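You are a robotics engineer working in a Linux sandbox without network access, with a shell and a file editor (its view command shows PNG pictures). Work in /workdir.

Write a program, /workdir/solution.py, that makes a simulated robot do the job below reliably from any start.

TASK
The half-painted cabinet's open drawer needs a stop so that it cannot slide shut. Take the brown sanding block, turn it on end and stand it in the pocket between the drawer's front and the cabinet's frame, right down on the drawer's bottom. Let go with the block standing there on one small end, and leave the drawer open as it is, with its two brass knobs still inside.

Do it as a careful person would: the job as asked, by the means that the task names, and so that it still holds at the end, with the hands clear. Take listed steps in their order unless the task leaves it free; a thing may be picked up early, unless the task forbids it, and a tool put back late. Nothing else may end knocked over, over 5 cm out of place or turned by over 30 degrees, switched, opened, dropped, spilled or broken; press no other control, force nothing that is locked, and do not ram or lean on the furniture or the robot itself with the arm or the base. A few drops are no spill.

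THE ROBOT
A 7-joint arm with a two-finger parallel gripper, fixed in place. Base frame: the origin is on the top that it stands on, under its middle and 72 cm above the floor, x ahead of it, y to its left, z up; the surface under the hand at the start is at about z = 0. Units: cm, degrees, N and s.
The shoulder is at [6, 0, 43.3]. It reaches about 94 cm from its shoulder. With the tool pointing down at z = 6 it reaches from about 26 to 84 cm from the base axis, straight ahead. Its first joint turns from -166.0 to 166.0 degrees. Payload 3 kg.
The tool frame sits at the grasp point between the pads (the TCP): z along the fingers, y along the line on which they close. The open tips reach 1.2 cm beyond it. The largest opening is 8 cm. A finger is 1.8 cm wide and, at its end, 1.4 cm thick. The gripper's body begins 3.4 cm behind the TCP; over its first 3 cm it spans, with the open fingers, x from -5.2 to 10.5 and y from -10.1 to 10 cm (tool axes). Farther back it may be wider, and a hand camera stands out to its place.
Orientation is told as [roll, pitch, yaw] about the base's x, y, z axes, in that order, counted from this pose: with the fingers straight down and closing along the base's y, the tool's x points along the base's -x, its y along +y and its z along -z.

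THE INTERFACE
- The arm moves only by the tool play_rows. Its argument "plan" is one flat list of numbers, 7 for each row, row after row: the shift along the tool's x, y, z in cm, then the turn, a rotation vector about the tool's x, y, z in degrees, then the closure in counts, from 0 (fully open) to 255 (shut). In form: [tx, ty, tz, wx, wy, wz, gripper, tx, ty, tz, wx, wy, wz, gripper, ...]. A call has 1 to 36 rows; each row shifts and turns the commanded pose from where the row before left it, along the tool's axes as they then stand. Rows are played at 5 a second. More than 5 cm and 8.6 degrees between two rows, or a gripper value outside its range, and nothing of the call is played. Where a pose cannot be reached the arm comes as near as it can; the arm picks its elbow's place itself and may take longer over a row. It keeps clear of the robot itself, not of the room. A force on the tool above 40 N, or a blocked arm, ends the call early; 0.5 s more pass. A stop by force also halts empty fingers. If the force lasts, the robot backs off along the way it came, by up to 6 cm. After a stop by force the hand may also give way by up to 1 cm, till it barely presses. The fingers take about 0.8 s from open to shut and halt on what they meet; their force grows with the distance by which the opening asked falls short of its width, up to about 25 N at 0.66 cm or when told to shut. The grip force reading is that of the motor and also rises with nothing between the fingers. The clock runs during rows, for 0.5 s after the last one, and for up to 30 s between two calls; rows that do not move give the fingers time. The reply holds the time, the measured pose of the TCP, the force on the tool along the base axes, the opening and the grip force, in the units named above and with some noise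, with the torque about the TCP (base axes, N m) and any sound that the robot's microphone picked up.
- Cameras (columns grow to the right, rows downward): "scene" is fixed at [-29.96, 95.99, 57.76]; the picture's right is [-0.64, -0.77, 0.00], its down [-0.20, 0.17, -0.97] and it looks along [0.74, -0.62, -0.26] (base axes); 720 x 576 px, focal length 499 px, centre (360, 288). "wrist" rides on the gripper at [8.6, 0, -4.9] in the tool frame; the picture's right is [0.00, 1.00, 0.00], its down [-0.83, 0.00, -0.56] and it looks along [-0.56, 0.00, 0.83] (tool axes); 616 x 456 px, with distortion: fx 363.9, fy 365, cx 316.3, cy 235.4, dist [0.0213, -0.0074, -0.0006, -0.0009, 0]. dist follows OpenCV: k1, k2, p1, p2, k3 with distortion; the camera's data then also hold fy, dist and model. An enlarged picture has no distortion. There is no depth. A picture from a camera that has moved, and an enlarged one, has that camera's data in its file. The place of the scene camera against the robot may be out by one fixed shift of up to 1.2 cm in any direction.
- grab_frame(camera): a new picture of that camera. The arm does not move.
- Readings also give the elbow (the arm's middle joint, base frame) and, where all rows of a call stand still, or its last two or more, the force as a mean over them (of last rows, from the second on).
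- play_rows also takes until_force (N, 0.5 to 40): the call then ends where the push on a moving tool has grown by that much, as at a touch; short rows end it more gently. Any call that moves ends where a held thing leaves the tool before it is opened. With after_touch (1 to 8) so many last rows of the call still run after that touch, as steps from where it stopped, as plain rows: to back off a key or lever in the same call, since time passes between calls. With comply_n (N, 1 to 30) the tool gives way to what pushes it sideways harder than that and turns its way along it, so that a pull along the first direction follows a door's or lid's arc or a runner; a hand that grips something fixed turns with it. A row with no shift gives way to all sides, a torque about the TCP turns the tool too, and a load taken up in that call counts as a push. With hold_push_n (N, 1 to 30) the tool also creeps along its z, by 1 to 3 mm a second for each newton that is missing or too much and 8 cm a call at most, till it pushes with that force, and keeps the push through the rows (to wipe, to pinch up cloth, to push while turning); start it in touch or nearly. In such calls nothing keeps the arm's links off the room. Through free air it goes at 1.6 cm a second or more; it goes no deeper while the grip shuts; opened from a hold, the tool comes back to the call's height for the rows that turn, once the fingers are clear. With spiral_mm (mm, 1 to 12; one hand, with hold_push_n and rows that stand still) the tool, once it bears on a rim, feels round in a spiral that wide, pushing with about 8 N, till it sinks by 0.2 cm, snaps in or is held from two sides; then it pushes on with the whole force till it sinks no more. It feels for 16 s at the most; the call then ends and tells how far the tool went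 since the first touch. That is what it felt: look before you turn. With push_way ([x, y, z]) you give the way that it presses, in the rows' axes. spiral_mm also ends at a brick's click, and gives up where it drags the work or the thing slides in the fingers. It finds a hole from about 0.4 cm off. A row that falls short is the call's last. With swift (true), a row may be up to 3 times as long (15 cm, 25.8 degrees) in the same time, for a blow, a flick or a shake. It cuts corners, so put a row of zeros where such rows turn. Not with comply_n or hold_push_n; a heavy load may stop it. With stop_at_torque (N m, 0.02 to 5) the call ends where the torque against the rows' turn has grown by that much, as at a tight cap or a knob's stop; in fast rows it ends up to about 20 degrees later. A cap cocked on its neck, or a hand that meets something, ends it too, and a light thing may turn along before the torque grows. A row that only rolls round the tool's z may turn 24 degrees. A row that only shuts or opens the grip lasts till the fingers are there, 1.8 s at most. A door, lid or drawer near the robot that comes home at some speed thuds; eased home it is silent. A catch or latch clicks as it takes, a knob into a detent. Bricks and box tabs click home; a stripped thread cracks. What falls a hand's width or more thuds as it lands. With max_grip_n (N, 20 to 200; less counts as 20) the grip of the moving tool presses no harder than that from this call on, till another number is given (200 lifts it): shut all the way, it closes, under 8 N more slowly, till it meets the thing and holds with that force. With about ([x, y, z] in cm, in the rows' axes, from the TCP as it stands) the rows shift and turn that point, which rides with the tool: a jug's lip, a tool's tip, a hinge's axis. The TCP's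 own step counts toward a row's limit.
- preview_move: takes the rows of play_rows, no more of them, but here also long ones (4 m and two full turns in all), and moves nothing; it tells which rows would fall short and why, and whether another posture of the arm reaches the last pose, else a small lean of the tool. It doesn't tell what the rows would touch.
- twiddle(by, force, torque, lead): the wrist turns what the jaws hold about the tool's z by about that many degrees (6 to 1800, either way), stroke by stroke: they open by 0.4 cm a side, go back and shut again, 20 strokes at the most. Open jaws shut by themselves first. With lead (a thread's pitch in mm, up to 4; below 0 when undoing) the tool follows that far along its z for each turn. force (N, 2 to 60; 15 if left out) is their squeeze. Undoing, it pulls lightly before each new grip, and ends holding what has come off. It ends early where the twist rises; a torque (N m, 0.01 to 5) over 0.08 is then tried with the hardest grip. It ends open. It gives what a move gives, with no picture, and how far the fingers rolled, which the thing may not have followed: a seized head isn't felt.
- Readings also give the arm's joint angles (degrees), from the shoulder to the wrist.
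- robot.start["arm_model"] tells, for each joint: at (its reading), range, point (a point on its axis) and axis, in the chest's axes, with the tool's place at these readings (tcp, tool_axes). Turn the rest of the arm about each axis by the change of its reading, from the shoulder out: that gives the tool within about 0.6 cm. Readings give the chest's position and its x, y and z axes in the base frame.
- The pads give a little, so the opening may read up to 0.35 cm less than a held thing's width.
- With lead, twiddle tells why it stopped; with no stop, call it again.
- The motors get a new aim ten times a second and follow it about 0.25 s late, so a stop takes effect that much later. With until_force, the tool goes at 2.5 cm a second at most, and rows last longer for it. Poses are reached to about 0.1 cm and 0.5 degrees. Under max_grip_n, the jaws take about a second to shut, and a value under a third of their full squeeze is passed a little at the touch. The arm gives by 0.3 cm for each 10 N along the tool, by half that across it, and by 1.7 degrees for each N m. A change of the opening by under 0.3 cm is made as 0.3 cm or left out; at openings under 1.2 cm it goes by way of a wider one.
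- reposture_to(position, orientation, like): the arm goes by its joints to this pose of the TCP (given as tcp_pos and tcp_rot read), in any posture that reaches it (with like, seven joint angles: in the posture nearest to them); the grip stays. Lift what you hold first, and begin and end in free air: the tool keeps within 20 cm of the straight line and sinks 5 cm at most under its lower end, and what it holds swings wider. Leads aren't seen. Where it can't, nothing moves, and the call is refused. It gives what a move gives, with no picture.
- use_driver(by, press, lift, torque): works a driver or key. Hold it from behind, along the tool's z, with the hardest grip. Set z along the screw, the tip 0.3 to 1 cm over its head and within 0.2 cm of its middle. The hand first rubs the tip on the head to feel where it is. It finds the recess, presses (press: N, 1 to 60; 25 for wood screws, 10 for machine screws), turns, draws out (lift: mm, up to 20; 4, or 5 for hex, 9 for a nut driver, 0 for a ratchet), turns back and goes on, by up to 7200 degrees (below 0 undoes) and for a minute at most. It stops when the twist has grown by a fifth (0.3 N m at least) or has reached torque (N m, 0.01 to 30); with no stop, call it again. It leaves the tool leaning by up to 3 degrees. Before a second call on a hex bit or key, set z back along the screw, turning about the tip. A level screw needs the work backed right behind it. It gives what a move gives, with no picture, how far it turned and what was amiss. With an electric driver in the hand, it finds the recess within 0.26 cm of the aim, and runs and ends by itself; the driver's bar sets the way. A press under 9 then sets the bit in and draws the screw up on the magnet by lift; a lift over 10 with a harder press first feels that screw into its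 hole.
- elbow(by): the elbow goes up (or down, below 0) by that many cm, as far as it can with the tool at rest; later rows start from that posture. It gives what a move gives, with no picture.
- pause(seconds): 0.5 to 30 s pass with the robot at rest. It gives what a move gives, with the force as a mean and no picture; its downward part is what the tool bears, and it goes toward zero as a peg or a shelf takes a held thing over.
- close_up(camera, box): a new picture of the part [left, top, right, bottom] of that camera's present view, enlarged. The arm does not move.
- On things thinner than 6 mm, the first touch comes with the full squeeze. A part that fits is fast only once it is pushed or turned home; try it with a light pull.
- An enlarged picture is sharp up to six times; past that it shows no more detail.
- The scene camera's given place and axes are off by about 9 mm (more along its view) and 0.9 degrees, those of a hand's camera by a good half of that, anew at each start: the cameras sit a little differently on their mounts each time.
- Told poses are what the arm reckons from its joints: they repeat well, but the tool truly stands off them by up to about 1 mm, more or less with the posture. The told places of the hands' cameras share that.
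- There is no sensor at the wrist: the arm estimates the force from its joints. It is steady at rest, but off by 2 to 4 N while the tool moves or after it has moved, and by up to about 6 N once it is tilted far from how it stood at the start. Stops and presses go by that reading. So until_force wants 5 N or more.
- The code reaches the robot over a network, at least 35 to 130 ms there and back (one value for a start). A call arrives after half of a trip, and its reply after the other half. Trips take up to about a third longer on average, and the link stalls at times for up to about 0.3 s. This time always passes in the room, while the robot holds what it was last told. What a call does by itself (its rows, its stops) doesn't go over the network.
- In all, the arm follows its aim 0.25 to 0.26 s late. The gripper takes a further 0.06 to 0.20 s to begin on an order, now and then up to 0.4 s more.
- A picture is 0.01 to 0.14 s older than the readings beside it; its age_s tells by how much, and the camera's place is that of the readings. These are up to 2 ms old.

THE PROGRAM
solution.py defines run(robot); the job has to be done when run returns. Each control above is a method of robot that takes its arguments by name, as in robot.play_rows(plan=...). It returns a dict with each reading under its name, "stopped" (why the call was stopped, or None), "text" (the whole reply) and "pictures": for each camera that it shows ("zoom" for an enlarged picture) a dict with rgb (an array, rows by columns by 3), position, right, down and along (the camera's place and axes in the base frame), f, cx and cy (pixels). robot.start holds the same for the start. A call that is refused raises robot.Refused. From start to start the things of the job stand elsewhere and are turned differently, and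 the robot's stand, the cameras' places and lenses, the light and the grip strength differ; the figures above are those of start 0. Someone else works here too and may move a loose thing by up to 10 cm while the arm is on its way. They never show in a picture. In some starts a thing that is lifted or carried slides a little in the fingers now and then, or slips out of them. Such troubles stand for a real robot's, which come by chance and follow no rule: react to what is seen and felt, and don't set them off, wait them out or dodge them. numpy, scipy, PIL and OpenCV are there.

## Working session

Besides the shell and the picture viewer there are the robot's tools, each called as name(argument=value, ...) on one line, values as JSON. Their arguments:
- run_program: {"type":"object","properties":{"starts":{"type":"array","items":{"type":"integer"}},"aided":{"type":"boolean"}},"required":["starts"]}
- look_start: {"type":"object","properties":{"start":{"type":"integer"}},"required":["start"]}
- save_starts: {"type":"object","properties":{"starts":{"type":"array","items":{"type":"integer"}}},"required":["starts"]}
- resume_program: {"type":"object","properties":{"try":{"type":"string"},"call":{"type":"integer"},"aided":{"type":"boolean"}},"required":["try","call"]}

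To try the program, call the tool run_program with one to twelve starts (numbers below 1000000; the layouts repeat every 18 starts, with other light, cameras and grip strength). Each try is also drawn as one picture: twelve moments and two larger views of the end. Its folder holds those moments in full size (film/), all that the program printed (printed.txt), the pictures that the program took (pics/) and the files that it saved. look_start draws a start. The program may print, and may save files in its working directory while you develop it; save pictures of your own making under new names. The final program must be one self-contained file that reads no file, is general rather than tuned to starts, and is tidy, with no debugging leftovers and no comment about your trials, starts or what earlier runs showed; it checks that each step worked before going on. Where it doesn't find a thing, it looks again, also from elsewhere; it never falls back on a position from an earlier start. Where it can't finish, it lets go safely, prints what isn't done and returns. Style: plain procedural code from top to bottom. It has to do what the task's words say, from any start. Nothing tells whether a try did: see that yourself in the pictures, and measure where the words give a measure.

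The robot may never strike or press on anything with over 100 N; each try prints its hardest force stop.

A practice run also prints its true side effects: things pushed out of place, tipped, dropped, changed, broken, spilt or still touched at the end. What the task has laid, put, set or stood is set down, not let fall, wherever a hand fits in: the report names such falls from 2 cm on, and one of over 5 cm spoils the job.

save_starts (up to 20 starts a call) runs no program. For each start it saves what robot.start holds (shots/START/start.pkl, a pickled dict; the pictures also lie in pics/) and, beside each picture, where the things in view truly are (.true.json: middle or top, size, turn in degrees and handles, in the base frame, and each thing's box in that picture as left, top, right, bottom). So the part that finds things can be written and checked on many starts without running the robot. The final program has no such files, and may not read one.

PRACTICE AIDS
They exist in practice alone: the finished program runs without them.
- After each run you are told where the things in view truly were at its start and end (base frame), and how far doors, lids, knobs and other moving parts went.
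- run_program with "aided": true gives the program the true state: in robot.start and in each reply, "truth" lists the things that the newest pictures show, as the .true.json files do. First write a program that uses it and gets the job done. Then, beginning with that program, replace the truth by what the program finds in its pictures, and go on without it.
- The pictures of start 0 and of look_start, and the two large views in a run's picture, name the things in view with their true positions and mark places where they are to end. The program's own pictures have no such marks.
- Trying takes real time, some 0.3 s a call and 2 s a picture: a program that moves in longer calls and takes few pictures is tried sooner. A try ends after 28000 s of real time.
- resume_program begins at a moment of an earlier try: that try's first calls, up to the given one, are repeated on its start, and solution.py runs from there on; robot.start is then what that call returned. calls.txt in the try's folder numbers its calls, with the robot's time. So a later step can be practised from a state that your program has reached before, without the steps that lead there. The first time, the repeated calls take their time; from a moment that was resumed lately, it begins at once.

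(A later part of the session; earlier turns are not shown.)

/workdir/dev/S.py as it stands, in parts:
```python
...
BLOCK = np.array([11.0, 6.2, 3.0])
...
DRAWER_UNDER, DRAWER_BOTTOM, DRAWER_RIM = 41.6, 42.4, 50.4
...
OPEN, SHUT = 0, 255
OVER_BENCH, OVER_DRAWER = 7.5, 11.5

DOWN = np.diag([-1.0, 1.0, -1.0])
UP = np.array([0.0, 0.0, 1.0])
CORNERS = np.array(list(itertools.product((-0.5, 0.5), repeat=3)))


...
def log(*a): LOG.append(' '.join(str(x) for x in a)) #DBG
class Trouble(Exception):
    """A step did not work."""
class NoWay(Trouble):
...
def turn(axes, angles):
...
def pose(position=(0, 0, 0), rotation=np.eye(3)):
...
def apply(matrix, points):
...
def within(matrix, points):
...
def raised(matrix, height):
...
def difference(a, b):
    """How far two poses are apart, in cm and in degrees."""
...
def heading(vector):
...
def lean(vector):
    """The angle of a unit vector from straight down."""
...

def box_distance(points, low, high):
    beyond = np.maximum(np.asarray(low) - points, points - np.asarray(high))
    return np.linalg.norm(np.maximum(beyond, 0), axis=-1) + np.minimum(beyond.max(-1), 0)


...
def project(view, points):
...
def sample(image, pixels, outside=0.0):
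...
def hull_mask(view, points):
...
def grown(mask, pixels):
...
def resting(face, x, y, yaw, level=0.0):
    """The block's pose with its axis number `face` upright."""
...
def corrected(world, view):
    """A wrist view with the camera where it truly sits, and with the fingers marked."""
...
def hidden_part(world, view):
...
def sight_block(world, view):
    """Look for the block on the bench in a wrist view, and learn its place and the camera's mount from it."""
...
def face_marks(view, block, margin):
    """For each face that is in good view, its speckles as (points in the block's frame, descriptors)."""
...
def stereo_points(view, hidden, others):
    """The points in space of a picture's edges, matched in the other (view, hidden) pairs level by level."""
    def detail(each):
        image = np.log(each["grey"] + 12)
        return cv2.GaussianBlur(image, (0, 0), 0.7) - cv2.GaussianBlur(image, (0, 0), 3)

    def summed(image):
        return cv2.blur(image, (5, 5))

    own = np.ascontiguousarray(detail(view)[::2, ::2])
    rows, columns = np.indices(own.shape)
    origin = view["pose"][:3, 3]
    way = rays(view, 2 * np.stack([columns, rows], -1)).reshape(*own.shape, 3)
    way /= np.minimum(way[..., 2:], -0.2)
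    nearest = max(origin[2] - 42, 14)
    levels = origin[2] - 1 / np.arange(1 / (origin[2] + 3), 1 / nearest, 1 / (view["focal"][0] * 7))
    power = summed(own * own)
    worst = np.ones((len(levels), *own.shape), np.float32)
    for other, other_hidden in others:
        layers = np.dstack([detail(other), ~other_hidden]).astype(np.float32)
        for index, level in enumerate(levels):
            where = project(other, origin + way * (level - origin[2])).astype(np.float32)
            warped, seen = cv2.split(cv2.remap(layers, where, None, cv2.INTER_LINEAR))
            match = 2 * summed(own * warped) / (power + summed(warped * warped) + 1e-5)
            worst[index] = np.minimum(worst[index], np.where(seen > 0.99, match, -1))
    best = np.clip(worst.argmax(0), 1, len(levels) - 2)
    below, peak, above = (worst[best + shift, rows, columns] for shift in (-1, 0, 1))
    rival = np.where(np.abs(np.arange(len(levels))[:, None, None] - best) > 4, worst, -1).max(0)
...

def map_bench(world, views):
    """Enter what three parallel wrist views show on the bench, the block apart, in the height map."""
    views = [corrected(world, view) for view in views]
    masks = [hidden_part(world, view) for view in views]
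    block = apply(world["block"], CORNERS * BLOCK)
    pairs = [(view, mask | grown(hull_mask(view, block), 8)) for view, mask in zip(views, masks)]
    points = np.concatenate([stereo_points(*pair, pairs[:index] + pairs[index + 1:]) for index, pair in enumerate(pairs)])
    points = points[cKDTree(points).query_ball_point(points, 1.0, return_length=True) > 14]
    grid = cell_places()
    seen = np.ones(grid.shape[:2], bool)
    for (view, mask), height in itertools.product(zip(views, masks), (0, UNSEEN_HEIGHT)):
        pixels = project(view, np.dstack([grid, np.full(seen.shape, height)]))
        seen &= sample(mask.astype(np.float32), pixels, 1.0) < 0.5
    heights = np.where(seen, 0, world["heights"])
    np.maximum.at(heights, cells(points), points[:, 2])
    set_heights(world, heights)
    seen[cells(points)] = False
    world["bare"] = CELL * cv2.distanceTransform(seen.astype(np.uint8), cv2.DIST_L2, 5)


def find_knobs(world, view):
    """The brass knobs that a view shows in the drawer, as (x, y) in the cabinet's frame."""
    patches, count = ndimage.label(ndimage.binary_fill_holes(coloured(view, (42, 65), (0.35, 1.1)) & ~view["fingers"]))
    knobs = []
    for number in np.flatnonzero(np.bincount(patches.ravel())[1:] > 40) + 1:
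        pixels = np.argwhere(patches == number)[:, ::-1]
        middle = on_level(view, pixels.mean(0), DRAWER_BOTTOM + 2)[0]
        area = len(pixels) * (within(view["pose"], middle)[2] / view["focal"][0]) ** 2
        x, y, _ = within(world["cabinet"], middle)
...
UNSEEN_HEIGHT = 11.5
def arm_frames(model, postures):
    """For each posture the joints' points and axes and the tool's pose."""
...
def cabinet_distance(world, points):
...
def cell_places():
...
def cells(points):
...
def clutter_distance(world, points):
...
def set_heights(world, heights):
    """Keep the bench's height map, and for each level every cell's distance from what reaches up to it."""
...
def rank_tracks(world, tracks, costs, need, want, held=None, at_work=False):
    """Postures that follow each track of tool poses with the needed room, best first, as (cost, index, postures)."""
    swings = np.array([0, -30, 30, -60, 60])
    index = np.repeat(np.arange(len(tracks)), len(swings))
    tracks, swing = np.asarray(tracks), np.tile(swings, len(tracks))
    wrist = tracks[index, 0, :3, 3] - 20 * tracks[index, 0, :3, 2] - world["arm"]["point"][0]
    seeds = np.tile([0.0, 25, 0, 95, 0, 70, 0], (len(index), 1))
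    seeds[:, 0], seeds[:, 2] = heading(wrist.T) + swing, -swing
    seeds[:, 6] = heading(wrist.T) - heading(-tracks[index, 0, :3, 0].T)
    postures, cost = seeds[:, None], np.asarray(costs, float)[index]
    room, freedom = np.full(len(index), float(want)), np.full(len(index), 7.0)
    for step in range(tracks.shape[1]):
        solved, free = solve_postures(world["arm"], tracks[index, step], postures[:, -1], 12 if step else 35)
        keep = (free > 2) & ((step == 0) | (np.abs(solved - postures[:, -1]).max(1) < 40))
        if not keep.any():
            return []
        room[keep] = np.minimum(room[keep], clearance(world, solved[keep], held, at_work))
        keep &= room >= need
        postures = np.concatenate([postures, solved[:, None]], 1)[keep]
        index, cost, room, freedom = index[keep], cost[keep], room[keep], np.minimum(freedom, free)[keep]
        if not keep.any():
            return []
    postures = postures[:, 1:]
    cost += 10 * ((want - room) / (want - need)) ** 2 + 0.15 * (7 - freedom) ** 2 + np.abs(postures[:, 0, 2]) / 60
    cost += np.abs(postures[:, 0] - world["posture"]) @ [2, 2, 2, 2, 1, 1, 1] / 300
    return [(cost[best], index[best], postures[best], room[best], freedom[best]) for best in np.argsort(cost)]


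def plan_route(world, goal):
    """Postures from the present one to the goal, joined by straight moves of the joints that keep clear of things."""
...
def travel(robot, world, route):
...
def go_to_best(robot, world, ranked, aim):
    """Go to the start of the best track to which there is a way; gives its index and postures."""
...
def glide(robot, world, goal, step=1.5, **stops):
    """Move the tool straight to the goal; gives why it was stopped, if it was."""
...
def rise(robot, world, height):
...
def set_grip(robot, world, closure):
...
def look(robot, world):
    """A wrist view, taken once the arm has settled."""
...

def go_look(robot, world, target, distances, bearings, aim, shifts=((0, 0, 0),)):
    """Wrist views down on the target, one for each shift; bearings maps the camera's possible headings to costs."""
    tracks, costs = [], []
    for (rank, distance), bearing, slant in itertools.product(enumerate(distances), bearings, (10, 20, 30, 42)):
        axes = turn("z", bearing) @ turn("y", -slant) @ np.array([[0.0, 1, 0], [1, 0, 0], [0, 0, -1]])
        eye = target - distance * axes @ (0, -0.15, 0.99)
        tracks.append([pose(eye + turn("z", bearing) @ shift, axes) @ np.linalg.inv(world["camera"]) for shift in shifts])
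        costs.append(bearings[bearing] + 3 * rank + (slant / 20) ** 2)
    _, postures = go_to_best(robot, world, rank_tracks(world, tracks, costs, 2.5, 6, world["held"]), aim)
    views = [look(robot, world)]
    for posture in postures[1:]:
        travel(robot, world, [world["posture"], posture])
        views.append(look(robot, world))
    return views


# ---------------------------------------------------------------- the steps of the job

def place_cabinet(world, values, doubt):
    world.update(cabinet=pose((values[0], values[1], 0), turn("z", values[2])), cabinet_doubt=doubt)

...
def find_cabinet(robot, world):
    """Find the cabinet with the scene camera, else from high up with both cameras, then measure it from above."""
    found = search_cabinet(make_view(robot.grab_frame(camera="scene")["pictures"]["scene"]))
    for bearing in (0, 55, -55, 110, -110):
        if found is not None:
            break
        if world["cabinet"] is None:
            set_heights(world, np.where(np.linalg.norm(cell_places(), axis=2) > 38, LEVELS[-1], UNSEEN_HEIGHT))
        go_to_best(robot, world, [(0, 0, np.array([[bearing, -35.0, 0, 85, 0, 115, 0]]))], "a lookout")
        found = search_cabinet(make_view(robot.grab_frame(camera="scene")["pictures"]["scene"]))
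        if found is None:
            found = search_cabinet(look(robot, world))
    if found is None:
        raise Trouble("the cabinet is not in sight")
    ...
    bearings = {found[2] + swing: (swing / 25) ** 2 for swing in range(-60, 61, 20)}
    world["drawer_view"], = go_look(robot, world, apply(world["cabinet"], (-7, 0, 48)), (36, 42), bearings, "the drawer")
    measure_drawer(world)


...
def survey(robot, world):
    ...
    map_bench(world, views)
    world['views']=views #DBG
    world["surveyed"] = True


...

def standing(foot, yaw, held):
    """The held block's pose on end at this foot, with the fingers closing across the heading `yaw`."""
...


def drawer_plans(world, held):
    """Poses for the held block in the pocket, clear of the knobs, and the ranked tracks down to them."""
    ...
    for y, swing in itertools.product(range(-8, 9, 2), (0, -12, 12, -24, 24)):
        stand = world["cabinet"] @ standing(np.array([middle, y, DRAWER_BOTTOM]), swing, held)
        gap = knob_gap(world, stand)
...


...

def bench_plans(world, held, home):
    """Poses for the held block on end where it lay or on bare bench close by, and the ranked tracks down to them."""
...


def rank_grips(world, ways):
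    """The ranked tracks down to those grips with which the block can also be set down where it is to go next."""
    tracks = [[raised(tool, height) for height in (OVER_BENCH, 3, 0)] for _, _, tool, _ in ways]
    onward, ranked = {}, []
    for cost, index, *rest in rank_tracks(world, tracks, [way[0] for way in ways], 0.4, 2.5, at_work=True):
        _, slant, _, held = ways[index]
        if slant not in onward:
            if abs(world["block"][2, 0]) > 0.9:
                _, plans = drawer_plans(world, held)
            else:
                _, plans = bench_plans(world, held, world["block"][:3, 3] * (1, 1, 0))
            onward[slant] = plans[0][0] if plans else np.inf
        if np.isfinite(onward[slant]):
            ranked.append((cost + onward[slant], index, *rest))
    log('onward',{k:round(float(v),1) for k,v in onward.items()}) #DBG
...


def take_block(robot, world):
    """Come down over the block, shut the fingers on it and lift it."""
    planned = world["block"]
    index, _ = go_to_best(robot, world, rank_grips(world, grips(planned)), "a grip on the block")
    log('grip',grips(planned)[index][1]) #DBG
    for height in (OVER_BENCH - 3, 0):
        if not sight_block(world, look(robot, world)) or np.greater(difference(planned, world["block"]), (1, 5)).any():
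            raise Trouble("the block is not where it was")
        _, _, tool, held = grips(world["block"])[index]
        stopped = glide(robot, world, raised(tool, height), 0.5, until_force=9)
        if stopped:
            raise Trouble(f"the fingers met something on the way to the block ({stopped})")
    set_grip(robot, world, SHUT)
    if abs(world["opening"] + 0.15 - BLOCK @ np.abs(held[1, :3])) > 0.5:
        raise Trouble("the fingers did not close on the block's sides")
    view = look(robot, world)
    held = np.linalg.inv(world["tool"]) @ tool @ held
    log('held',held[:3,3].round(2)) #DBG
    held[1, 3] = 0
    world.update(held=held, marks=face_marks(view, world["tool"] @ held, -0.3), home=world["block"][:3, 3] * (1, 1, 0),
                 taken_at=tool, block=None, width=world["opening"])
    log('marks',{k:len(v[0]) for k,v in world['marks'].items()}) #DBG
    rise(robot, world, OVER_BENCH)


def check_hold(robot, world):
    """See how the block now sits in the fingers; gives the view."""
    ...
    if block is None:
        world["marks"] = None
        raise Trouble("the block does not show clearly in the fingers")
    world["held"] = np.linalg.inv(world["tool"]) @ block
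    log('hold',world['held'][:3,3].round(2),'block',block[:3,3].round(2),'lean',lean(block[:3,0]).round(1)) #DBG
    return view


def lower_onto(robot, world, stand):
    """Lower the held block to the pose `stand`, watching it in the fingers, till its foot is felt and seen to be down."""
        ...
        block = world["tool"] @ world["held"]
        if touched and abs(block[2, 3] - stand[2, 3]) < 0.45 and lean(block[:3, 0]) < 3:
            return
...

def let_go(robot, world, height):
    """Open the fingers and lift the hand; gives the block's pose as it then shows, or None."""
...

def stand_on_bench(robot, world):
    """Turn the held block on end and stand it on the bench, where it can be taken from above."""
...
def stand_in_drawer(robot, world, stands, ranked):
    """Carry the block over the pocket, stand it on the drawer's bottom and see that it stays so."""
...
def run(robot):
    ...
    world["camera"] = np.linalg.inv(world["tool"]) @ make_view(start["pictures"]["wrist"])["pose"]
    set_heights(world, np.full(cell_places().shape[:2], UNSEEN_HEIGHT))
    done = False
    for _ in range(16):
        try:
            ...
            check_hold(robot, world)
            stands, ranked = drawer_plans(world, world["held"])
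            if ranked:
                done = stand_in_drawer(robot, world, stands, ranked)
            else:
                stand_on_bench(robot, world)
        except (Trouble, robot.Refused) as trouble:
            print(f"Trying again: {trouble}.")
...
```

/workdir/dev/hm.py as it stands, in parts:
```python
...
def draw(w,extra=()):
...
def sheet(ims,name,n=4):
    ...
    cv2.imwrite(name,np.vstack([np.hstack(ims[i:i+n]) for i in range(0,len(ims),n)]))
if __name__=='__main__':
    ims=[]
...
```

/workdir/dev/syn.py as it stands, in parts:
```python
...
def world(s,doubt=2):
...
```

```bash
cd /workdir/dev && cat > ed.py <<'E'
"""helper: replace whole top-level functions in S.py"""
import re
def load(): return open('/workdir/dev/S.py').read()
def save(s): open('/workdir/dev/S.py','w').write(s)
def span(s,name):
    m=re.search(r'^def '+name+r'\(',s,re.M); assert m,name
    n=re.search(r'^\S',s[m.end():][s[m.end():].index('\n'):],re.M)
    start=m.end()+s[m.end():].index('\n')
    return m.start(), (start+n.start() if n else len(s))
def put(s,name,text):
    a,b=span(s,name); return s[:a]+(text.strip('\n')+'\n\n\n' if text else '')+s[b:]
def rep(s,a,b):
    assert s.count(a)==1,(s.count(a),a); return s.replace(a,b)
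E
python - <<'E'
from ed import *
s=load()
s=put(s,'map_bench','''
def map_bench(world, views):
    """Enter what three parallel wrist views show on the bench, the block apart, in the height map."""
    views = [corrected(world, view) for view in views]
    masks = [hidden_part(world, view) for view in views]
    block = apply(world["block"], CORNERS * BLOCK)
    pairs = [(view, mask | grown(hull_mask(view, block), 8)) for view, mask in zip(views, masks)]
    points = np.concatenate([stereo_points(*pairs[index], pairs[:index] + pairs[index + 1:]) for index in range(3)])
    points = points[cKDTree(points).query_ball_point(points, 1.0, return_length=True) > 14]
    floor = np.dstack([cell_places(), np.zeros(world["heights"].shape)])
    seen = np.ones(world["heights"].shape, bool)
    for view, mask in zip(views, masks):
        seen &= sample(mask.astype(np.float32), project(view, floor), 1.0) < 0.5
        seen &= sample(view["fingers"].astype(np.float32), project(view, floor + UNSEEN_HEIGHT * UP), 1.0) < 0.5
    heights = np.zeros(seen.shape)
    np.maximum.at(heights, cells(points), points[:, 2])
    # A jar's or tub's rim shows only in parts, so the whole circle round them counts as taken.
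    vessels, count = ndimage.label(grown(heights > 5, 4))
    for number in range(1, count + 1):
        rim = (vessels == number) & (heights > 5)
        middle, radius = cv2.minEnclosingCircle(floor[rim, :2].astype(np.float32))
        if radius < 8:
            inside = np.linalg.norm(floor[..., :2] - middle, axis=2) < radius - 0.7
            heights[inside] = np.maximum(heights[inside], np.percentile(heights[rim], 90))
    set_heights(world, np.maximum(heights, np.where(seen, 0, world["heights"])))
    world["bare"] |= seen
    world["bare"][cells(points)] = False
''')
s=put(s,'go_look','''
def go_look(robot, world, target, distances, bearings, aim, shifts=((0, 0, 0),)):
    """Wrist views down on the target, one for each shift; bearings maps the camera's possible headings to costs."""
    tracks, costs = [], []
    for (rank, distance), bearing, slant, side in itertools.product(enumerate(distances), bearings,
                                                                    (10, 24, 38, 52), (0, -20, 20)):
        axes = turn("z", bearing) @ turn("x", side) @ turn("y", -slant) @ [[0, 1, 0], [1, 0, 0], [0, 0, -1]]
        eye = target - distance * axes @ (0, -0.15, 0.99)
        sight = 12 if target[2] > DRAWER_BOTTOM else cabinet_distance(world, np.linspace(eye, target, 12)[:8]).min()
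        if sight > 2:
            tracks.append([pose(eye + turn("z", bearing) @ shift, axes) @ np.linalg.inv(world["camera"])
                           for shift in shifts])
            costs.append(bearings[bearing] + 3 * rank + (slant / 20) ** 2 + (side / 15) ** 2 + max(12 - sight, 0) / 3)
    _, postures = go_to_best(robot, world, rank_tracks(world, tracks, costs, 2.5, 6, world["held"]), aim)
    views = [look(robot, world)]
    for posture in postures[1:]:
        travel(robot, world, [world["posture"], posture])
        views.append(look(robot, world))
    return views
''')
s=put(s,'grips','''
def grips(block, kinds=None):
    """The ways to take the block, as (cost, kind, the tool's pose, the block's pose in the tool)."""
    face = int(np.abs(block[2, :3]).argmax())
    ways = []
    for kind, flip in itertools.product((GRIPS_LYING if face else GRIPS_STANDING)[:kinds], (0, 180)):
        cost, slant, roll, inset = kind
        turned = block @ pose(rotation=turn("xyz"[face], flip))
        if face:
            point = apply(turned, (inset - BLOCK[0] / 2, 0, 0)) + UP * (BLOCK[face] / 2 - 1.1)
            rotation = turn("z", heading(turned[:3, 0])) @ turn("y", -slant) @ DOWN @ turn("z", roll)
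        else:
            turned = turned @ pose(rotation=turn("z", 180 * (block[2, 0] > 0)))
            point = apply(turned, (inset - BLOCK[0] / 2, 0, 0))
            rotation = turn("z", heading(turned[:3, 2]) + roll) @ turn("y", -slant) @ DOWN
        tool = pose(point, rotation)
        ways.append((cost, kind, tool, np.linalg.inv(tool) @ turned))
    return ways
''')
s=put(s,'standing','''
def placed(held, foot, yaw, on_end):
    """The held block's pose as it stands or lies at this foot, with the fingers closing across the heading `yaw`."""
    across = np.round(held[1, :3])
    own = np.array([(1, 0, 0), across, np.cross((1, 0, 0), across)])
    rotation = turn("z", yaw) @ turn("y", 90 if on_end else 180 * (own[2] @ held[2, :3] > 0)) @ own
    return pose(foot + UP * (np.abs(rotation[2]) @ BLOCK) / 2, rotation)
''')
s=rep(s,'standing(np.array([middle, y, DRAWER_BOTTOM]), swing, held)','placed(held, (middle, y, DRAWER_BOTTOM), swing, on_end=True)')
s=put(s,'bench_plans','''
def bench_plans(world, held, home, on_end):
    """Poses for the held block on free bench near its home, and the tracks down to them, ranked with the next grip."""
    feet = np.array([home + (x, y, 0) for x in range(-15, 16, 3) for y in range(-15, 16, 3)])
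    room = np.minimum(clutter_distance(world, feet), cabinet_distance(world, feet))
    chosen = [home]
    for foot in feet[np.argsort(-room)[:(room > 3).sum()]]:
        if min(np.linalg.norm(foot - other) for other in chosen) > 5:
            chosen.append(foot)
    sole = np.array(list(itertools.product((-0.55, -0.28, 0, 0.28, 0.55), repeat=3))) * BLOCK
    places, tracks, costs = [], [], []
    for foot, yaw in itertools.product(chosen[:8], range(0, 360, 20)):
        place = placed(held, foot, yaw, on_end)
        under = cells(apply(place, sole))
        if world["heights"][under].max() < 0.7 and cabinet_distance(world, apply(place, sole)).min() > 1:
            places.append(place)
            tracks.append([raised(place, height) @ np.linalg.inv(held) for height in (OVER_BENCH, 0)])
            costs.append(np.linalg.norm(foot - home) / 8 + 10 * (1 - world["bare"][under].mean()))
    ranked = rank_tracks(world, tracks, costs, 0.8, 4, at_work=True)
    again = [(index, tool) for index in {entry[1] for entry in ranked} for _, _, tool, _ in grips(places[index], 1)]
    onward = np.full(len(places), 30.0)
    for cost, number, *_ in rank_tracks(world, [[tool] for _, tool in again], np.zeros(len(again)), 0.8, 4, at_work=True):
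        onward[again[number][0]] = min(onward[again[number][0]], cost)
    return places, sorted(((cost + onward[index], index, *rest) for cost, index, *rest in ranked), key=lambda entry: entry[0])


def next_plan(world, held, home):
    """The best place for a block held like this, as (cost, whether it is the pocket, poses, ranked tracks)."""
    places, ranked = drawer_plans(world, held)
    if ranked:
        return ranked[0][0], True, places, ranked
    best = np.inf, False, [], []
    for on_end, detour in ((True, 20), (False, 30)):
        if best[0] > detour + 3:
            places, ranked = bench_plans(world, held, home, on_end)
            if ranked and ranked[0][0] + detour < best[0]:
                best = ranked[0][0] + detour, False, places, ranked
    return best
''')
s=put(s,'rank_grips','''
def rank_grips(world, ways):
    """The tracks down to the grips, ranked together with the best place to which each lets the block be taken."""
    tracks = [[raised(tool, height) for height in (OVER_BENCH, 3, 0)] for _, _, tool, _ in ways]
    onward, ranked = {}, []
    for cost, index, *rest in rank_tracks(world, tracks, [way[0] for way in ways], 0.3, 2.5, at_work=True):
        _, kind, _, held = ways[index]
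        if kind not in onward:
            onward[kind] = next_plan(world, held, world["block"][:3, 3] * (1, 1, 0))[0]
        if np.isfinite(onward[kind]):
            ranked.append((cost + onward[kind], index, *rest))
    log('onward',{k[1:]:round(float(v),1) for k,v in onward.items()}) #DBG
    return sorted(ranked, key=lambda entry: entry[0])
''')
s=rep(s,'OVER_BENCH, OVER_DRAWER = 7.5, 11.5\n','''OVER_BENCH, OVER_DRAWER = 7.5, 11.5
# Grips, the preferred one first: (cost, slant of the fingers, roll, distance from the end that is to be the top).
GRIPS_LYING = [(0, 40, 180, 2.7), (0.5, 45, 180, 2.7), (1.5, 35, 180, 2.7), (3, 20, 180, 2.7), (3, 15, 0, 2.7),
               (1, 0, 180, 2.0), (1, 0, 0, 2.0), (0, 0, 180, 5.0)]
GRIPS_STANDING = [(0, 12, 0, 2.4), (1, 20, 0, 2.4), (1, 0, 0, 2.4), (3, 30, 0, 2.4), (8, 12, 90, 2.4)]
''')
s=rep(s,'''    swings = np.array([0, -30, 30, -60, 60])
''','''    if not tracks:
        return []
    swings = np.array([0, -30, 30, -60, 60])
''')
s=rep(s,'''    set_heights(world, np.full(cell_places().shape[:2], UNSEEN_HEIGHT))
''','''    set_heights(world, np.full(cell_places().shape[:2], UNSEEN_HEIGHT))
    world["bare"] = np.zeros(world["heights"].shape, bool)
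''')
s=rep(s,"(36, 42), bearings","(36, 30, 42), bearings")
save(s)
E
cat > remap.py <<'E'
import pickle, numpy as np, S, cv2, hm, os
os.makedirs('V',exist_ok=True); ims=[]
for k in range(18):
    if not os.path.exists(f'W/{k}.pkl'): continue
    w=pickle.load(open(f'W/{k}.pkl','rb'))
    w['heights']=w['heights']*0+S.UNSEEN_HEIGHT; w['bare']=np.zeros(w['heights'].shape,bool); S.map_bench(w,w.pop('views'))
    pickle.dump({a:b for a,b in w.items() if a!='clutter'},open(f'V/{k}.pkl','wb'))
E
cat > kin.py <<'E'
import pickle, numpy as np, S, cv2, hm, os, sys, time
np.set_printoptions(suppress=True,linewidth=200,precision=1)
def canon(b):
    face=int(np.abs(b[2,:3]).argmax()); return S.resting(face,b[0,3],b[1,3],S.heading(b[:3,(face+1)%3]))
def sim(w):
    out=[];extra=[]
    for n in range(5):
        t=time.time(); ways=S.grips(w['block']); r=S.rank_grips(w,ways); t=time.time()-t
        for c,i,p,room,fr in r[:6]:
            route=S.plan_route(w,p[0])
            if route is not None: break
        else: out.append('NOGRIP %d'%len(r)); return False,out,extra
        held=ways[i][3]; home=w['block'][:3,3]*(1,1,0); w.update(posture=p[0],held=held,block=None)
        cost,pocket,places,rk=S.next_plan(w,held,home)
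        for c2,j,p2,room2,fr2 in rk[:6]:
            route2=S.plan_route(w,p2[0])
            if route2 is not None: break
        else: out.append('NOPLACE %d'%len(rk)); return False,out,extra
        path=np.concatenate([np.linspace(a,b,20) for a,b in zip(route2,route2[1:])]); top=S.arm_frames(w['arm'],path)[2][:,2,3].max()
        out.append(f"{ways[i][1][1:]} r{room:.1f} f{fr:.0f} n{len(route)} t{t:.0f}>{'POCKET' if pocket else 'stand' if abs(places[j][2,0])>.9 else 'lay'} c{cost:.0f} r{room2:.1f} f{fr2:.0f} n{len(route2)} top{top:.0f}")
        if pocket: return True,out,extra
        w.update(posture=p2[0],held=None,block=canon(places[j])); extra.append(places[j])
    return False,out,extra
if __name__=='__main__':
    ims=[]
    for k in range(18):
        if not os.path.exists(f'V/{k}.pkl'): continue
        w=pickle.load(open(f'V/{k}.pkl','rb')); S.set_heights(w,w['heights']); b=w['block']
        ok,out,extra=sim(w); print(k,ok,' | '.join(out),flush=True)
        w['block']=b; w['heights']=np.maximum(w['heights'],~w['bare']*3); im=hm.draw(w,extra); cv2.putText(im,str(k),(5,20),0,0.7,(0,0,0),2); ims.append(im)
    hm.sheet(ims,'hm.png')
E
python remap.py && python kin.py
```

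```text
Traceback (most recent call last):
  File "/workdir/dev/remap.py", line 6, in <module>
    w['heights']=w['heights']*0+S.UNSEEN_HEIGHT; w['bare']=np.zeros(w['heights'].shape,bool); S.map_bench(w,w.pop('views'))
                                                                                              ~~~~~~~~~~~^^^^^^^^^^^^^^^^^^
  File "/workdir/dev/S.py", line 522, in map_bench
    views = [corrected(world, view) for view in views]
             ~~~~~~~~~^^^^^^^^^^^^^
  File "/workdir/dev/S.py", line 372, in corrected
    return {**view, "fingers": grown(fingers, 12 if mount_known(world) else 50)}
                                                    ~~~~~~~~~~~^^^^^^^
  File "/workdir/dev/S.py", line 383, in mount_known
    for spot in world["spots"] for view, _ in spot["sights"])
                ~~~~~^^^^^^^^^
KeyError: 'spots'
```

View /workdir/dev/hm.png

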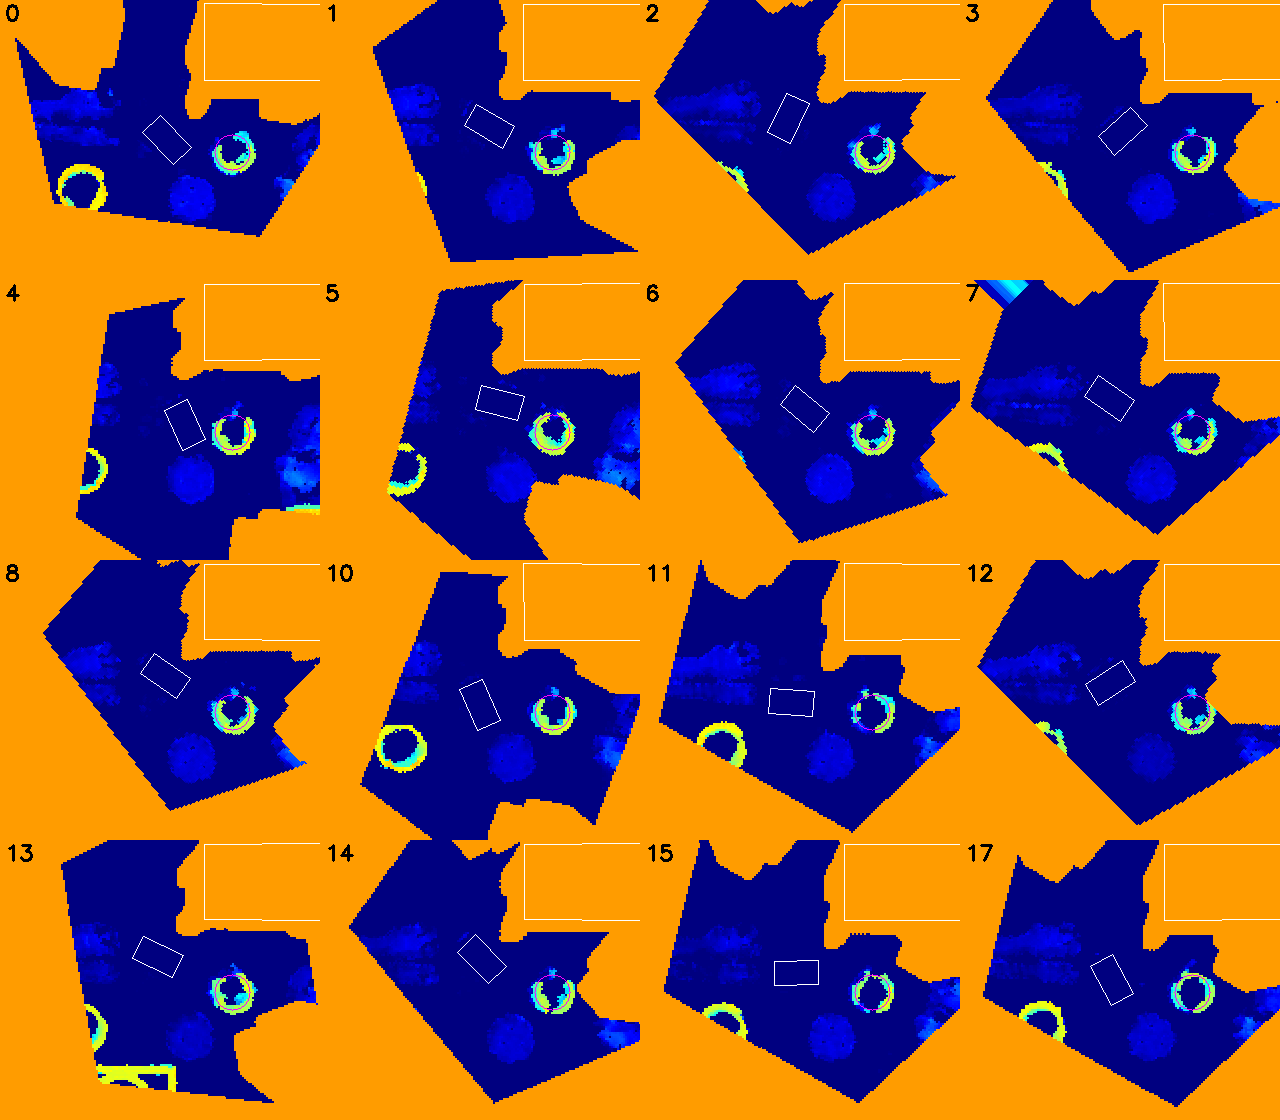

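```bash
cd /workdir/dev && sed -i 's/^os.makedirs/S.mount_known=lambda w: True\nos.makedirs/' remap.py && python remap.py && python kin.py
```

```text
0 True (0, 0, 2.0) r2.5 f7 n2 t2>lay c40 r3.4 f7 n3 top17 | (40, 180, 2.7) r1.7 f7 n4 t3>stand c24 r3.0 f7 n3 top16 | (12, 0, 2.4) r2.5 f7 n3 t0>POCKET c1 r2.5 f7 n6 top66
1 True (0, 0, 2.0) r2.0 f7 n3 t2>stand c30 r1.2 f7 n3 top24 | (12, 0, 2.4) r2.5 f7 n4 t0>POCKET c1 r2.5 f7 n5 top72
2 True (40, 180, 2.7) r1.3 f7 n2 t3>stand c23 r4.0 f7 n3 top22 | (12, 0, 2.4) r2.5 f7 n3 t0>POCKET c1 r2.5 f7 n5 top72
3 False NOGRIP 0
4 True (15, 0, 2.7) r2.5 f7 n3 t2>stand c28 r2.2 f7 n4 top20 | (12, 0, 2.4) r2.5 f7 n4 t0>POCKET c1 r2.5 f7 n5 top68
5 False NOGRIP 0
6 True (35, 180, 2.7) r1.2 f2 n3 t3>stand c25 r3.1 f7 n3 top16 | (20, 0, 2.4) r2.5 f7 n3 t0>POCKET c2 r2.0 f7 n5 top67
7 True (15, 0, 2.7) r2.0 f7 n3 t3>stand c30 r1.0 f7 n3 top16 | (12, 0, 2.4) r2.5 f7 n4 t0>POCKET c1 r2.5 f7 n5 top72
8 True (15, 0, 2.7) r2.5 f7 n3 t2>stand c30 r2.2 f7 n3 top16 | (12, 0, 2.4) r2.5 f7 n3 t0>POCKET c2 r2.5 f7 n4 top69
10 True (35, 180, 2.7) r1.5 f5 n4 t3>stand c24 r4.0 f7 n4 top16 | (12, 0, 2.4) r2.5 f7 n3 t0>POCKET c1 r2.5 f7 n4 top68
11 True (0, 0, 2.0) r2.5 f7 n2 t2>stand c32 r1.5 f6 n4 top20 | (12, 0, 2.4) r2.2 f5 n3 t0>POCKET c1 r2.5 f7 n4 top69
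12 True (0, 180, 5.0) r1.2 f7 n2 t1>lay c38 r3.2 f7 n3 top11 | (40, 180, 2.7) r2.0 f7 n3 t3>stand c22 r4.0 f7 n3 top16 | (12, 0, 2.4) r2.5 f7 n3 t0>POCKET c1 r2.5 f7 n5 top66
13 True (0, 0, 2.0) r2.5 f6 n2 t3>stand c26 r3.0 f7 n5 top38 | (12, 0, 2.4) r2.5 f6 n5 t0>POCKET c1 r2.5 f7 n5 top85
14 True (0, 180, 5.0) r2.5 f7 n3 t2>lay c36 r3.7 f7 n2 top9 | (40, 180, 2.7) r1.8 f7 n3 t3>stand c23 r3.9 f7 n4 top18 | (12, 0, 2.4) r2.5 f7 n4 t0>POCKET c1 r2.5 f7 n4 top67
15 True (0, 180, 5.0) r2.0 f7 n2 t2>lay c33 r4.0 f7 n2 top9 | (40, 180, 2.7) r2.5 f7 n3 t3>stand c23 r4.0 f7 n3 top16 | (12, 0, 2.4) r2.5 f7 n3 t0>POCKET c2 r2.5 f7 n5 top66
17 True (45, 180, 2.7) r0.7 f7 n2 t3>stand c23 r3.4 f7 n3 top16 | (12, 0, 2.4) r2.5 f7 n3 t0>POCKET c1 r2.5 f7 n3 top67
```

```bash
cd /workdir/dev && cat > dbg1.py <<'E'
import pickle, numpy as np, sys, cv2
import S
np.set_printoptions(suppress=True,linewidth=200,precision=1)
w=pickle.load(open(sys.argv[1],'rb')); S.set_heights(w,w['heights'])
b=w['block']; loc=np.linalg.inv(w['cabinet'])@b; print(loc[:2,3],S.heading(loc[:3,0]))
ways=S.grips(b)
for cost,sl,tool,held in ways:
    sph=np.vstack([S.HAND,S.FINGERS])
    c=S.apply(tool,sph[:,:3]); cd=S.cabinet_distance(w,c)-sph[:,3]; cl=S.clutter_distance(w,c)-sph[:,3]
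    print(sl[1:],S.within(w['cabinet'],tool[:3,3]),'cab',cd.min().round(1),cd.argmin(),'clut',cl.min().round(1),cl.argmin(), end=' ')
    r=S.rank_tracks(w,[[S.raised(tool,h) for h in (7.5,3,0)]],[0],-20,2.5,at_work=True)
    print([(round(float(x[3]),1),round(float(x[4]))) for x in r[:2]])
E
python dbg1.py V/3.pkl; python dbg1.py V/5.pkl
```

```text
[-12.8  29.3] 132.03801781106782
(40, 180, 2.7) [-11.   27.2   1.9] cab -5.4 24 clut -1.9 22 [(-5.6, 7), (-5.4, 7)]
(40, 180, 2.7) [-14.7  31.4   1.9] cab 13.9 18 clut -0.3 25 [(-0.3, 4), (-0.3, 4)]
(45, 180, 2.7) [-11.   27.2   1.9] cab -6.5 24 clut -2.7 22 [(-6.8, 7), (-6.5, 7)]
(45, 180, 2.7) [-14.7  31.4   1.9] cab 14.8 18 clut -1.5 22 []
(35, 180, 2.7) [-11.   27.2   1.9] cab -4.2 24 clut -1.0 28 [(-4.3, 7), (-4.2, 7)]
(35, 180, 2.7) [-14.7  31.4   1.9] cab 12.9 18 clut -0.3 25 [(-0.3, 5), (-0.3, 5)]
(20, 180, 2.7) [-11.   27.2   1.9] cab 0.0 24 clut -1.0 28 [(-1.0, 7), (-1.0, 7)]
(20, 180, 2.7) [-14.7  31.4   1.9] cab 10.2 18 clut -0.3 25 [(-0.3, 7), (-0.3, 7)]
(15, 0, 2.7) [-11.   27.2   1.9] cab 1.1 18 clut -1.0 25 [(-1.0, 7), (-1.0, 7)]
(15, 0, 2.7) [-14.7  31.4   1.9] cab 15.0 16 clut -0.3 28 [(-0.3, 7), (-0.3, 7)]
(0, 180, 2.0) [-10.5  26.7   1.9] cab 7.1 16 clut -1.0 28 [(-1.0, 7), (-1.0, 7)]
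(0, 180, 2.0) [-15.2  31.9   1.9] cab 8.1 18 clut -0.1 25 [(-0.1, 7), (-0.1, 7)]
(0, 0, 2.0) [-10.5  26.7   1.9] cab 1.6 18 clut -1.0 25 [(-1.0, 7), (-1.0, 7)]
(0, 0, 2.0) [-15.2  31.9   1.9] cab 14.1 16 clut -0.1 28 [(-0.1, 7), (-0.1, 7)]
(0, 180, 5.0) [-12.5  28.9   1.9] cab 10.1 16 clut -1.0 28 [(-1.0, 7), (-1.0, 7)]
(0, 180, 5.0) [-13.2  29.7   1.9] cab 5.2 18 clut -0.3 25 [(-0.3, 7), (-0.3, 7)]
[-10.7  25.1] 75.17140099840881
(40, 180, 2.7) [-11.4  22.4   1.9] cab 1.6 12 clut -2.5 22 [(-2.5, 7), (-2.5, 7)]
(40, 180, 2.7) [-10.   27.8   1.9] cab 7.6 0 clut -0.3 28 [(-0.3, 7), (-0.3, 7)]
(45, 180, 2.7) [-11.4  22.4   1.9] cab 1.7 12 clut -3.4 22 [(-3.4, 7), (-3.4, 7)]
(45, 180, 2.7) [-10.   27.8   1.9] cab 7.9 0 clut -0.3 28 [(-0.3, 7), (-0.3, 7)]
(35, 180, 2.7) [-11.4  22.4   1.9] cab 1.5 12 clut -1.7 22 [(-1.7, 7), (-1.7, 7)]
(35, 180, 2.7) [-10.   27.8   1.9] cab 7.2 0 clut -0.3 28 [(-0.3, 7), (-0.3, 7)]
(20, 180, 2.7) [-11.4  22.4   1.9] cab 1.2 12 clut -1.0 28 [(-1.0, 7), (-1.0, 7)]
(20, 180, 2.7) [-10.   27.8   1.9] cab 6.1 0 clut -0.3 28 [(-0.3, 7), (-0.3, 5)]
(15, 0, 2.7) [-11.4  22.4   1.9] cab 1.1 0 clut -2.3 18 [(-2.3, 7), (-2.3, 7)]
(15, 0, 2.7) [-10.   27.8   1.9] cab 5.7 12 clut -0.3 25 [(-0.3, 7), (-0.3, 7)]
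(0, 180, 2.0) [-11.6  21.7   1.9] cab 0.3 21 clut -0.2 29 [(-0.2, 7), (-0.2, 7)]
(0, 180, 2.0) [-9.8 28.4  1.9] cab 4.8 20 clut -0.5 28 [(-0.5, 7), (-0.5, 7)]
(0, 0, 2.0) [-11.6  21.7   1.9] cab 0.9 0 clut -2.3 18 [(-2.3, 7), (-2.3, 7)]
(0, 0, 2.0) [-9.8 28.4  1.9] cab 4.5 21 clut -0.5 25 [(-0.5, 7), (-0.5, 7)]
(0, 180, 5.0) [-10.8  24.6   1.9] cab 1.3 21 clut -0.0 28 [(-0.0, 7), (-0.0, 7)]
(0, 180, 5.0) [-10.6  25.5   1.9] cab 2.5 20 clut -0.7 18 [(-0.7, 7), (-0.7, 7)]
```

View /workdir/dev/hm.png

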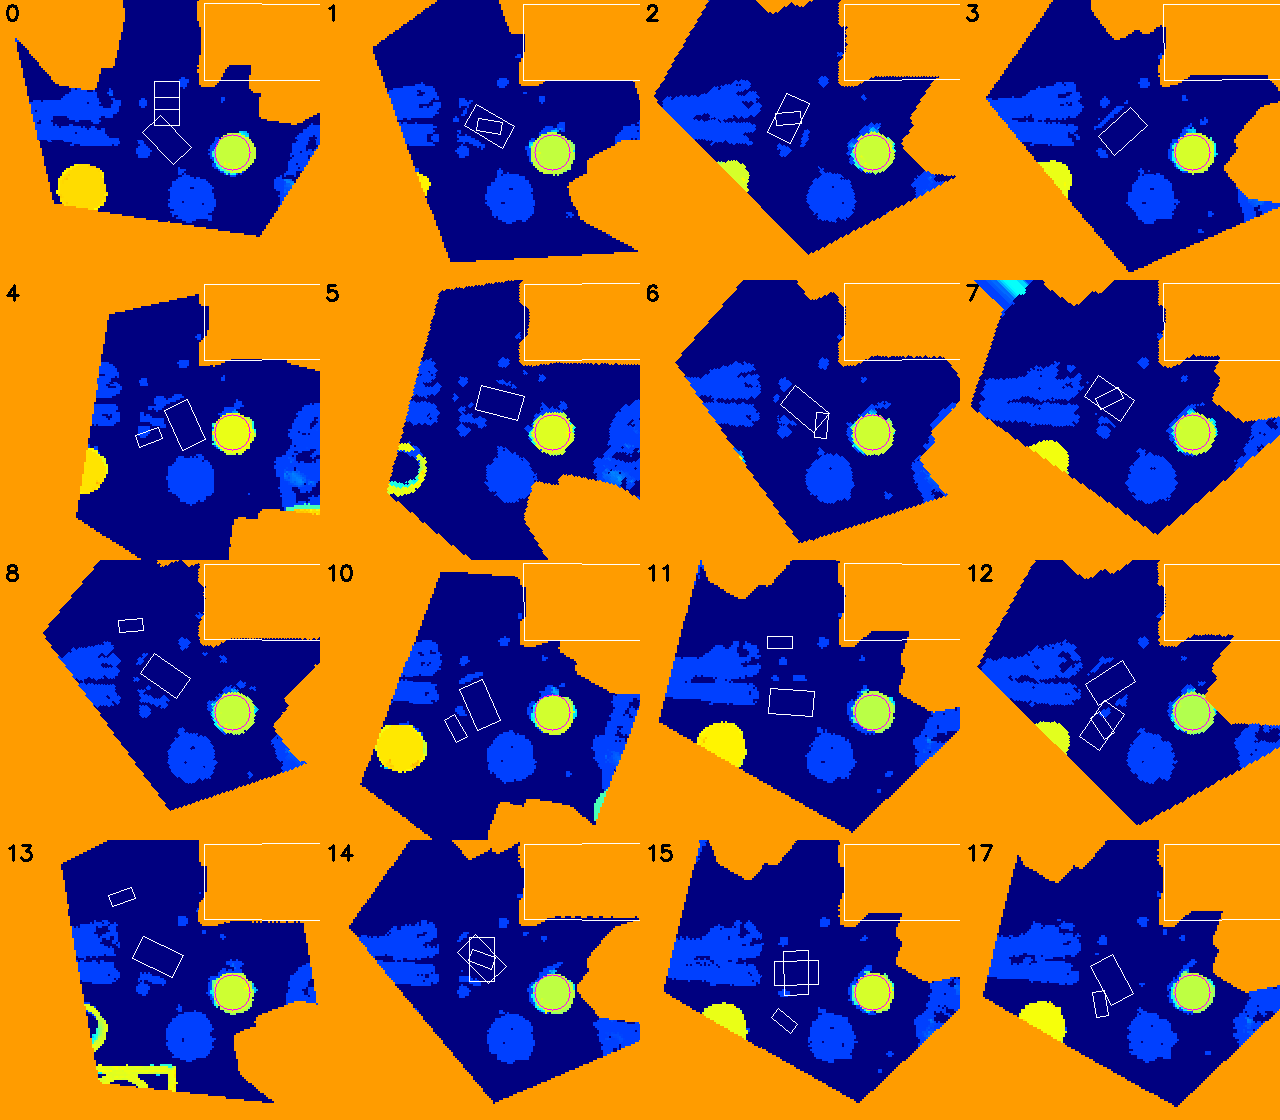

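```bash
cd /workdir/dev && python - <<'E'
from ed import *
s=load()
s=rep(s,'''    def detail(each):
        image = np.log(each["grey"] + 12)
        return cv2.GaussianBlur(image, (0, 0), 0.7) - cv2.GaussianBlur(image, (0, 0), 3)
''','''    def detail(each, mask):
        image, weight = np.log(each["grey"] + 12), np.where(mask, 1e-4, 1).astype(np.float32)
        around = cv2.GaussianBlur(image * weight, (0, 0), 3) / cv2.GaussianBlur(weight, (0, 0), 3)
        return weight * (cv2.GaussianBlur(image, (0, 0), 0.7) - around)
''')
s=rep(s,'detail(view)[::2','detail(view, hidden)[::2')
s=rep(s,'detail(other), ','detail(other, other_hidden), ')
s=rep(s,"(3, 20, 180, 2.7), (3, 15, 0, 2.7),\n               (1, 0, 180, 2.0), (1, 0, 0, 2.0), (0, 0, 180, 5.0)]",
"(0, 0, 180, 5.0),\n               (1, 0, 180, 2.0), (1, 0, 0, 2.0), (1, 20, 180, 2.0), (2, 18, 0, 2.4), (3, -18, 180, 2.0), (3, -18, 0, 2.0)]")
s=rep(s,'''    for on_end, detour in ((True, 20), (False, 30)):
''','''    flatness = np.degrees(np.arccos(np.clip(held[2, 0], -1, 1)))
    for on_end, detour in ((True, 20 + max(flatness - 55, 0) / 4), (False, 30)):
''')
s=put(s,'take_block','''
def take_block(robot, world):
    """Come down over the block, shut the fingers on it and lift it."""
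    planned = world["block"]
    ways = grips(planned)
    index, _ = go_to_best(robot, world, rank_grips(world, ways, 0.3) or rank_grips(world, ways, -0.7), "the block")
    log('grip',ways[index][1]) #DBG
    for height in (OVER_BENCH - 3, 0):
        if not sight_block(world, look(robot, world)) or np.greater(difference(planned, world["block"]), (1, 5)).any():
            raise Trouble("the block is not where it was")
        _, _, tool, held = grips(world["block"])[index]
        stopped = glide(robot, world, raised(tool, height), 0.5, until_force=9)
        if stopped:
            raise Trouble(f"the fingers met something on the way to the block ({stopped})")
    set_grip(robot, world, SHUT)
    if abs(world["opening"] + 0.15 - BLOCK @ np.abs(held[1, :3])) > 0.5:
        raise Trouble("the fingers did not close on the block's sides")
    view = look(robot, world)
    held = np.linalg.inv(world["tool"]) @ tool @ held
    log('held',held[:3,3].round(2)) #DBG
    held[1, 3] = 0
    world.update(held=held, marks=face_marks(view, world["tool"] @ held, -0.3), home=world["block"][:3, 3] * (1, 1, 0),
                 taken_at=tool, block=None, width=world["opening"])
    log('marks',{k:len(v[0]) for k,v in world['marks'].items()}) #DBG
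    rise(robot, world, OVER_BENCH)
''')
s=rep(s,'def rank_grips(world, ways):','def rank_grips(world, ways, need):')
s=rep(s,'for way in ways], 0.3, 2.5','for way in ways], need, 2.5')
s=rep(s,'''        world["marks"] = None
''','')
s=rep(s,"and lean(block[:3, 0]) < 3:","and tilt(block) < 3:")
s=rep(s,'''def box_distance(''','''def tilt(block):
    """The angle by which the block's lowest face is off level."""
    return np.degrees(np.arccos(min(np.abs(block[2, :3]).max(), 1)))


def box_distance(''')
s=rep(s,"'lean',lean(block[:3,0]).round(1)) #DBG\n    return view","'tilt',tilt(block).round(1)) #DBG\n    return view")
s=put(s,'stand_on_bench','''
def set_on_bench(robot, world, places, ranked):
    """Set the held block down on the bench, where it can be taken in a better grip."""
    index, _ = go_to_best(robot, world, ranked, "a free spot of the bench")
    check_hold(robot, world)
    lower_onto(robot, world, places[index])
    view, _ = let_go(robot, world, OVER_BENCH)
    if not sight_block(world, view):
        raise Trouble("the block did not stay where it was set down")
''')
s=rep(s,'''            stands, ranked = drawer_plans(world, world["held"])
            if ranked:
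                done = stand_in_drawer(robot, world, stands, ranked)
            else:
                stand_on_bench(robot, world)
''','''            _, to_pocket, places, ranked = next_plan(world, world["held"], world["home"])
            if to_pocket:
                done = stand_in_drawer(robot, world, places, ranked)
            else:
                set_on_bench(robot, world, places, ranked)
''')
s=rep(s,"for _ in range(16):","for _ in range(7):")
s=rep(s,"    world['views']=views #DBG\n","")
save(s)
E
python remap.py && python kin.py && cp S.py ../solution.py
```

```text
Traceback (most recent call last):
  File "/workdir/dev/kin.py", line 29, in <module>
    ok,out,extra=sim(w); print(k,ok,' | '.join(out),flush=True)
                 ~~~^^^
  File "/workdir/dev/kin.py", line 8, in sim
    t=time.time(); ways=S.grips(w['block']); r=S.rank_grips(w,ways); t=time.time()-t
                                               ~~~~~~~~~~~~^^^^^^^^
TypeError: rank_grips() missing 1 required positional argument: 'need'
```

run_program(starts=[0], aided=true)

```text
start 0: the program ran to its end; ended at 23 s after 22 calls; force stops 0; side effects: none; picture: runs/009_start0/film.png
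truly, at the start (base frame, cm): sanding block middle [37.3, 63.5, 1.5], turned -136.0 degrees; drawer top [46.5, 35.2, 42.4], turned -90.0 degrees; wet paint brush middle [54.6, 22.7, 53.7], turned 91.0 degrees; spare brass knob middle [45.0, 25.0, 43.7], turned -90.0 degrees; cabinet drawer middle [45.7, 35.2, 45.1], slid to 13.0 (shut 0.0, open 13.0); brass drop pull middle [36.0, 35.1, 44.4], turned to 0.0 degrees (shut 0.0, open 150.0); spare brass knob middle [45.0, 46.0, 43.7], turned -90.0 degrees
truly, at the end (base frame, cm): sanding block middle [37.3, 63.5, 1.5], turned -136.0 degrees; brass drop pull middle [36.0, 35.1, 44.4], turned to 0.0 degrees (shut 0.0, open 150.0); cabinet drawer middle [45.7, 35.2, 45.1], slid to 13.0 (shut 0.0, open 13.0)
truly, parts that move: cabinet drawer slides from 0 (shut) to 130 (open) mm: 130 at the start, 130 to 130 on the way, 130 at the end; brass drop pull turns from 0 (shut) to 150 (open) degrees: 0 at the start, 0 to 0 on the way, 0 at the end; mirror door turns from 0 (shut) to 120 (open) degrees: 0 at the start, 0 to 0 on the way, 0 at the end
```

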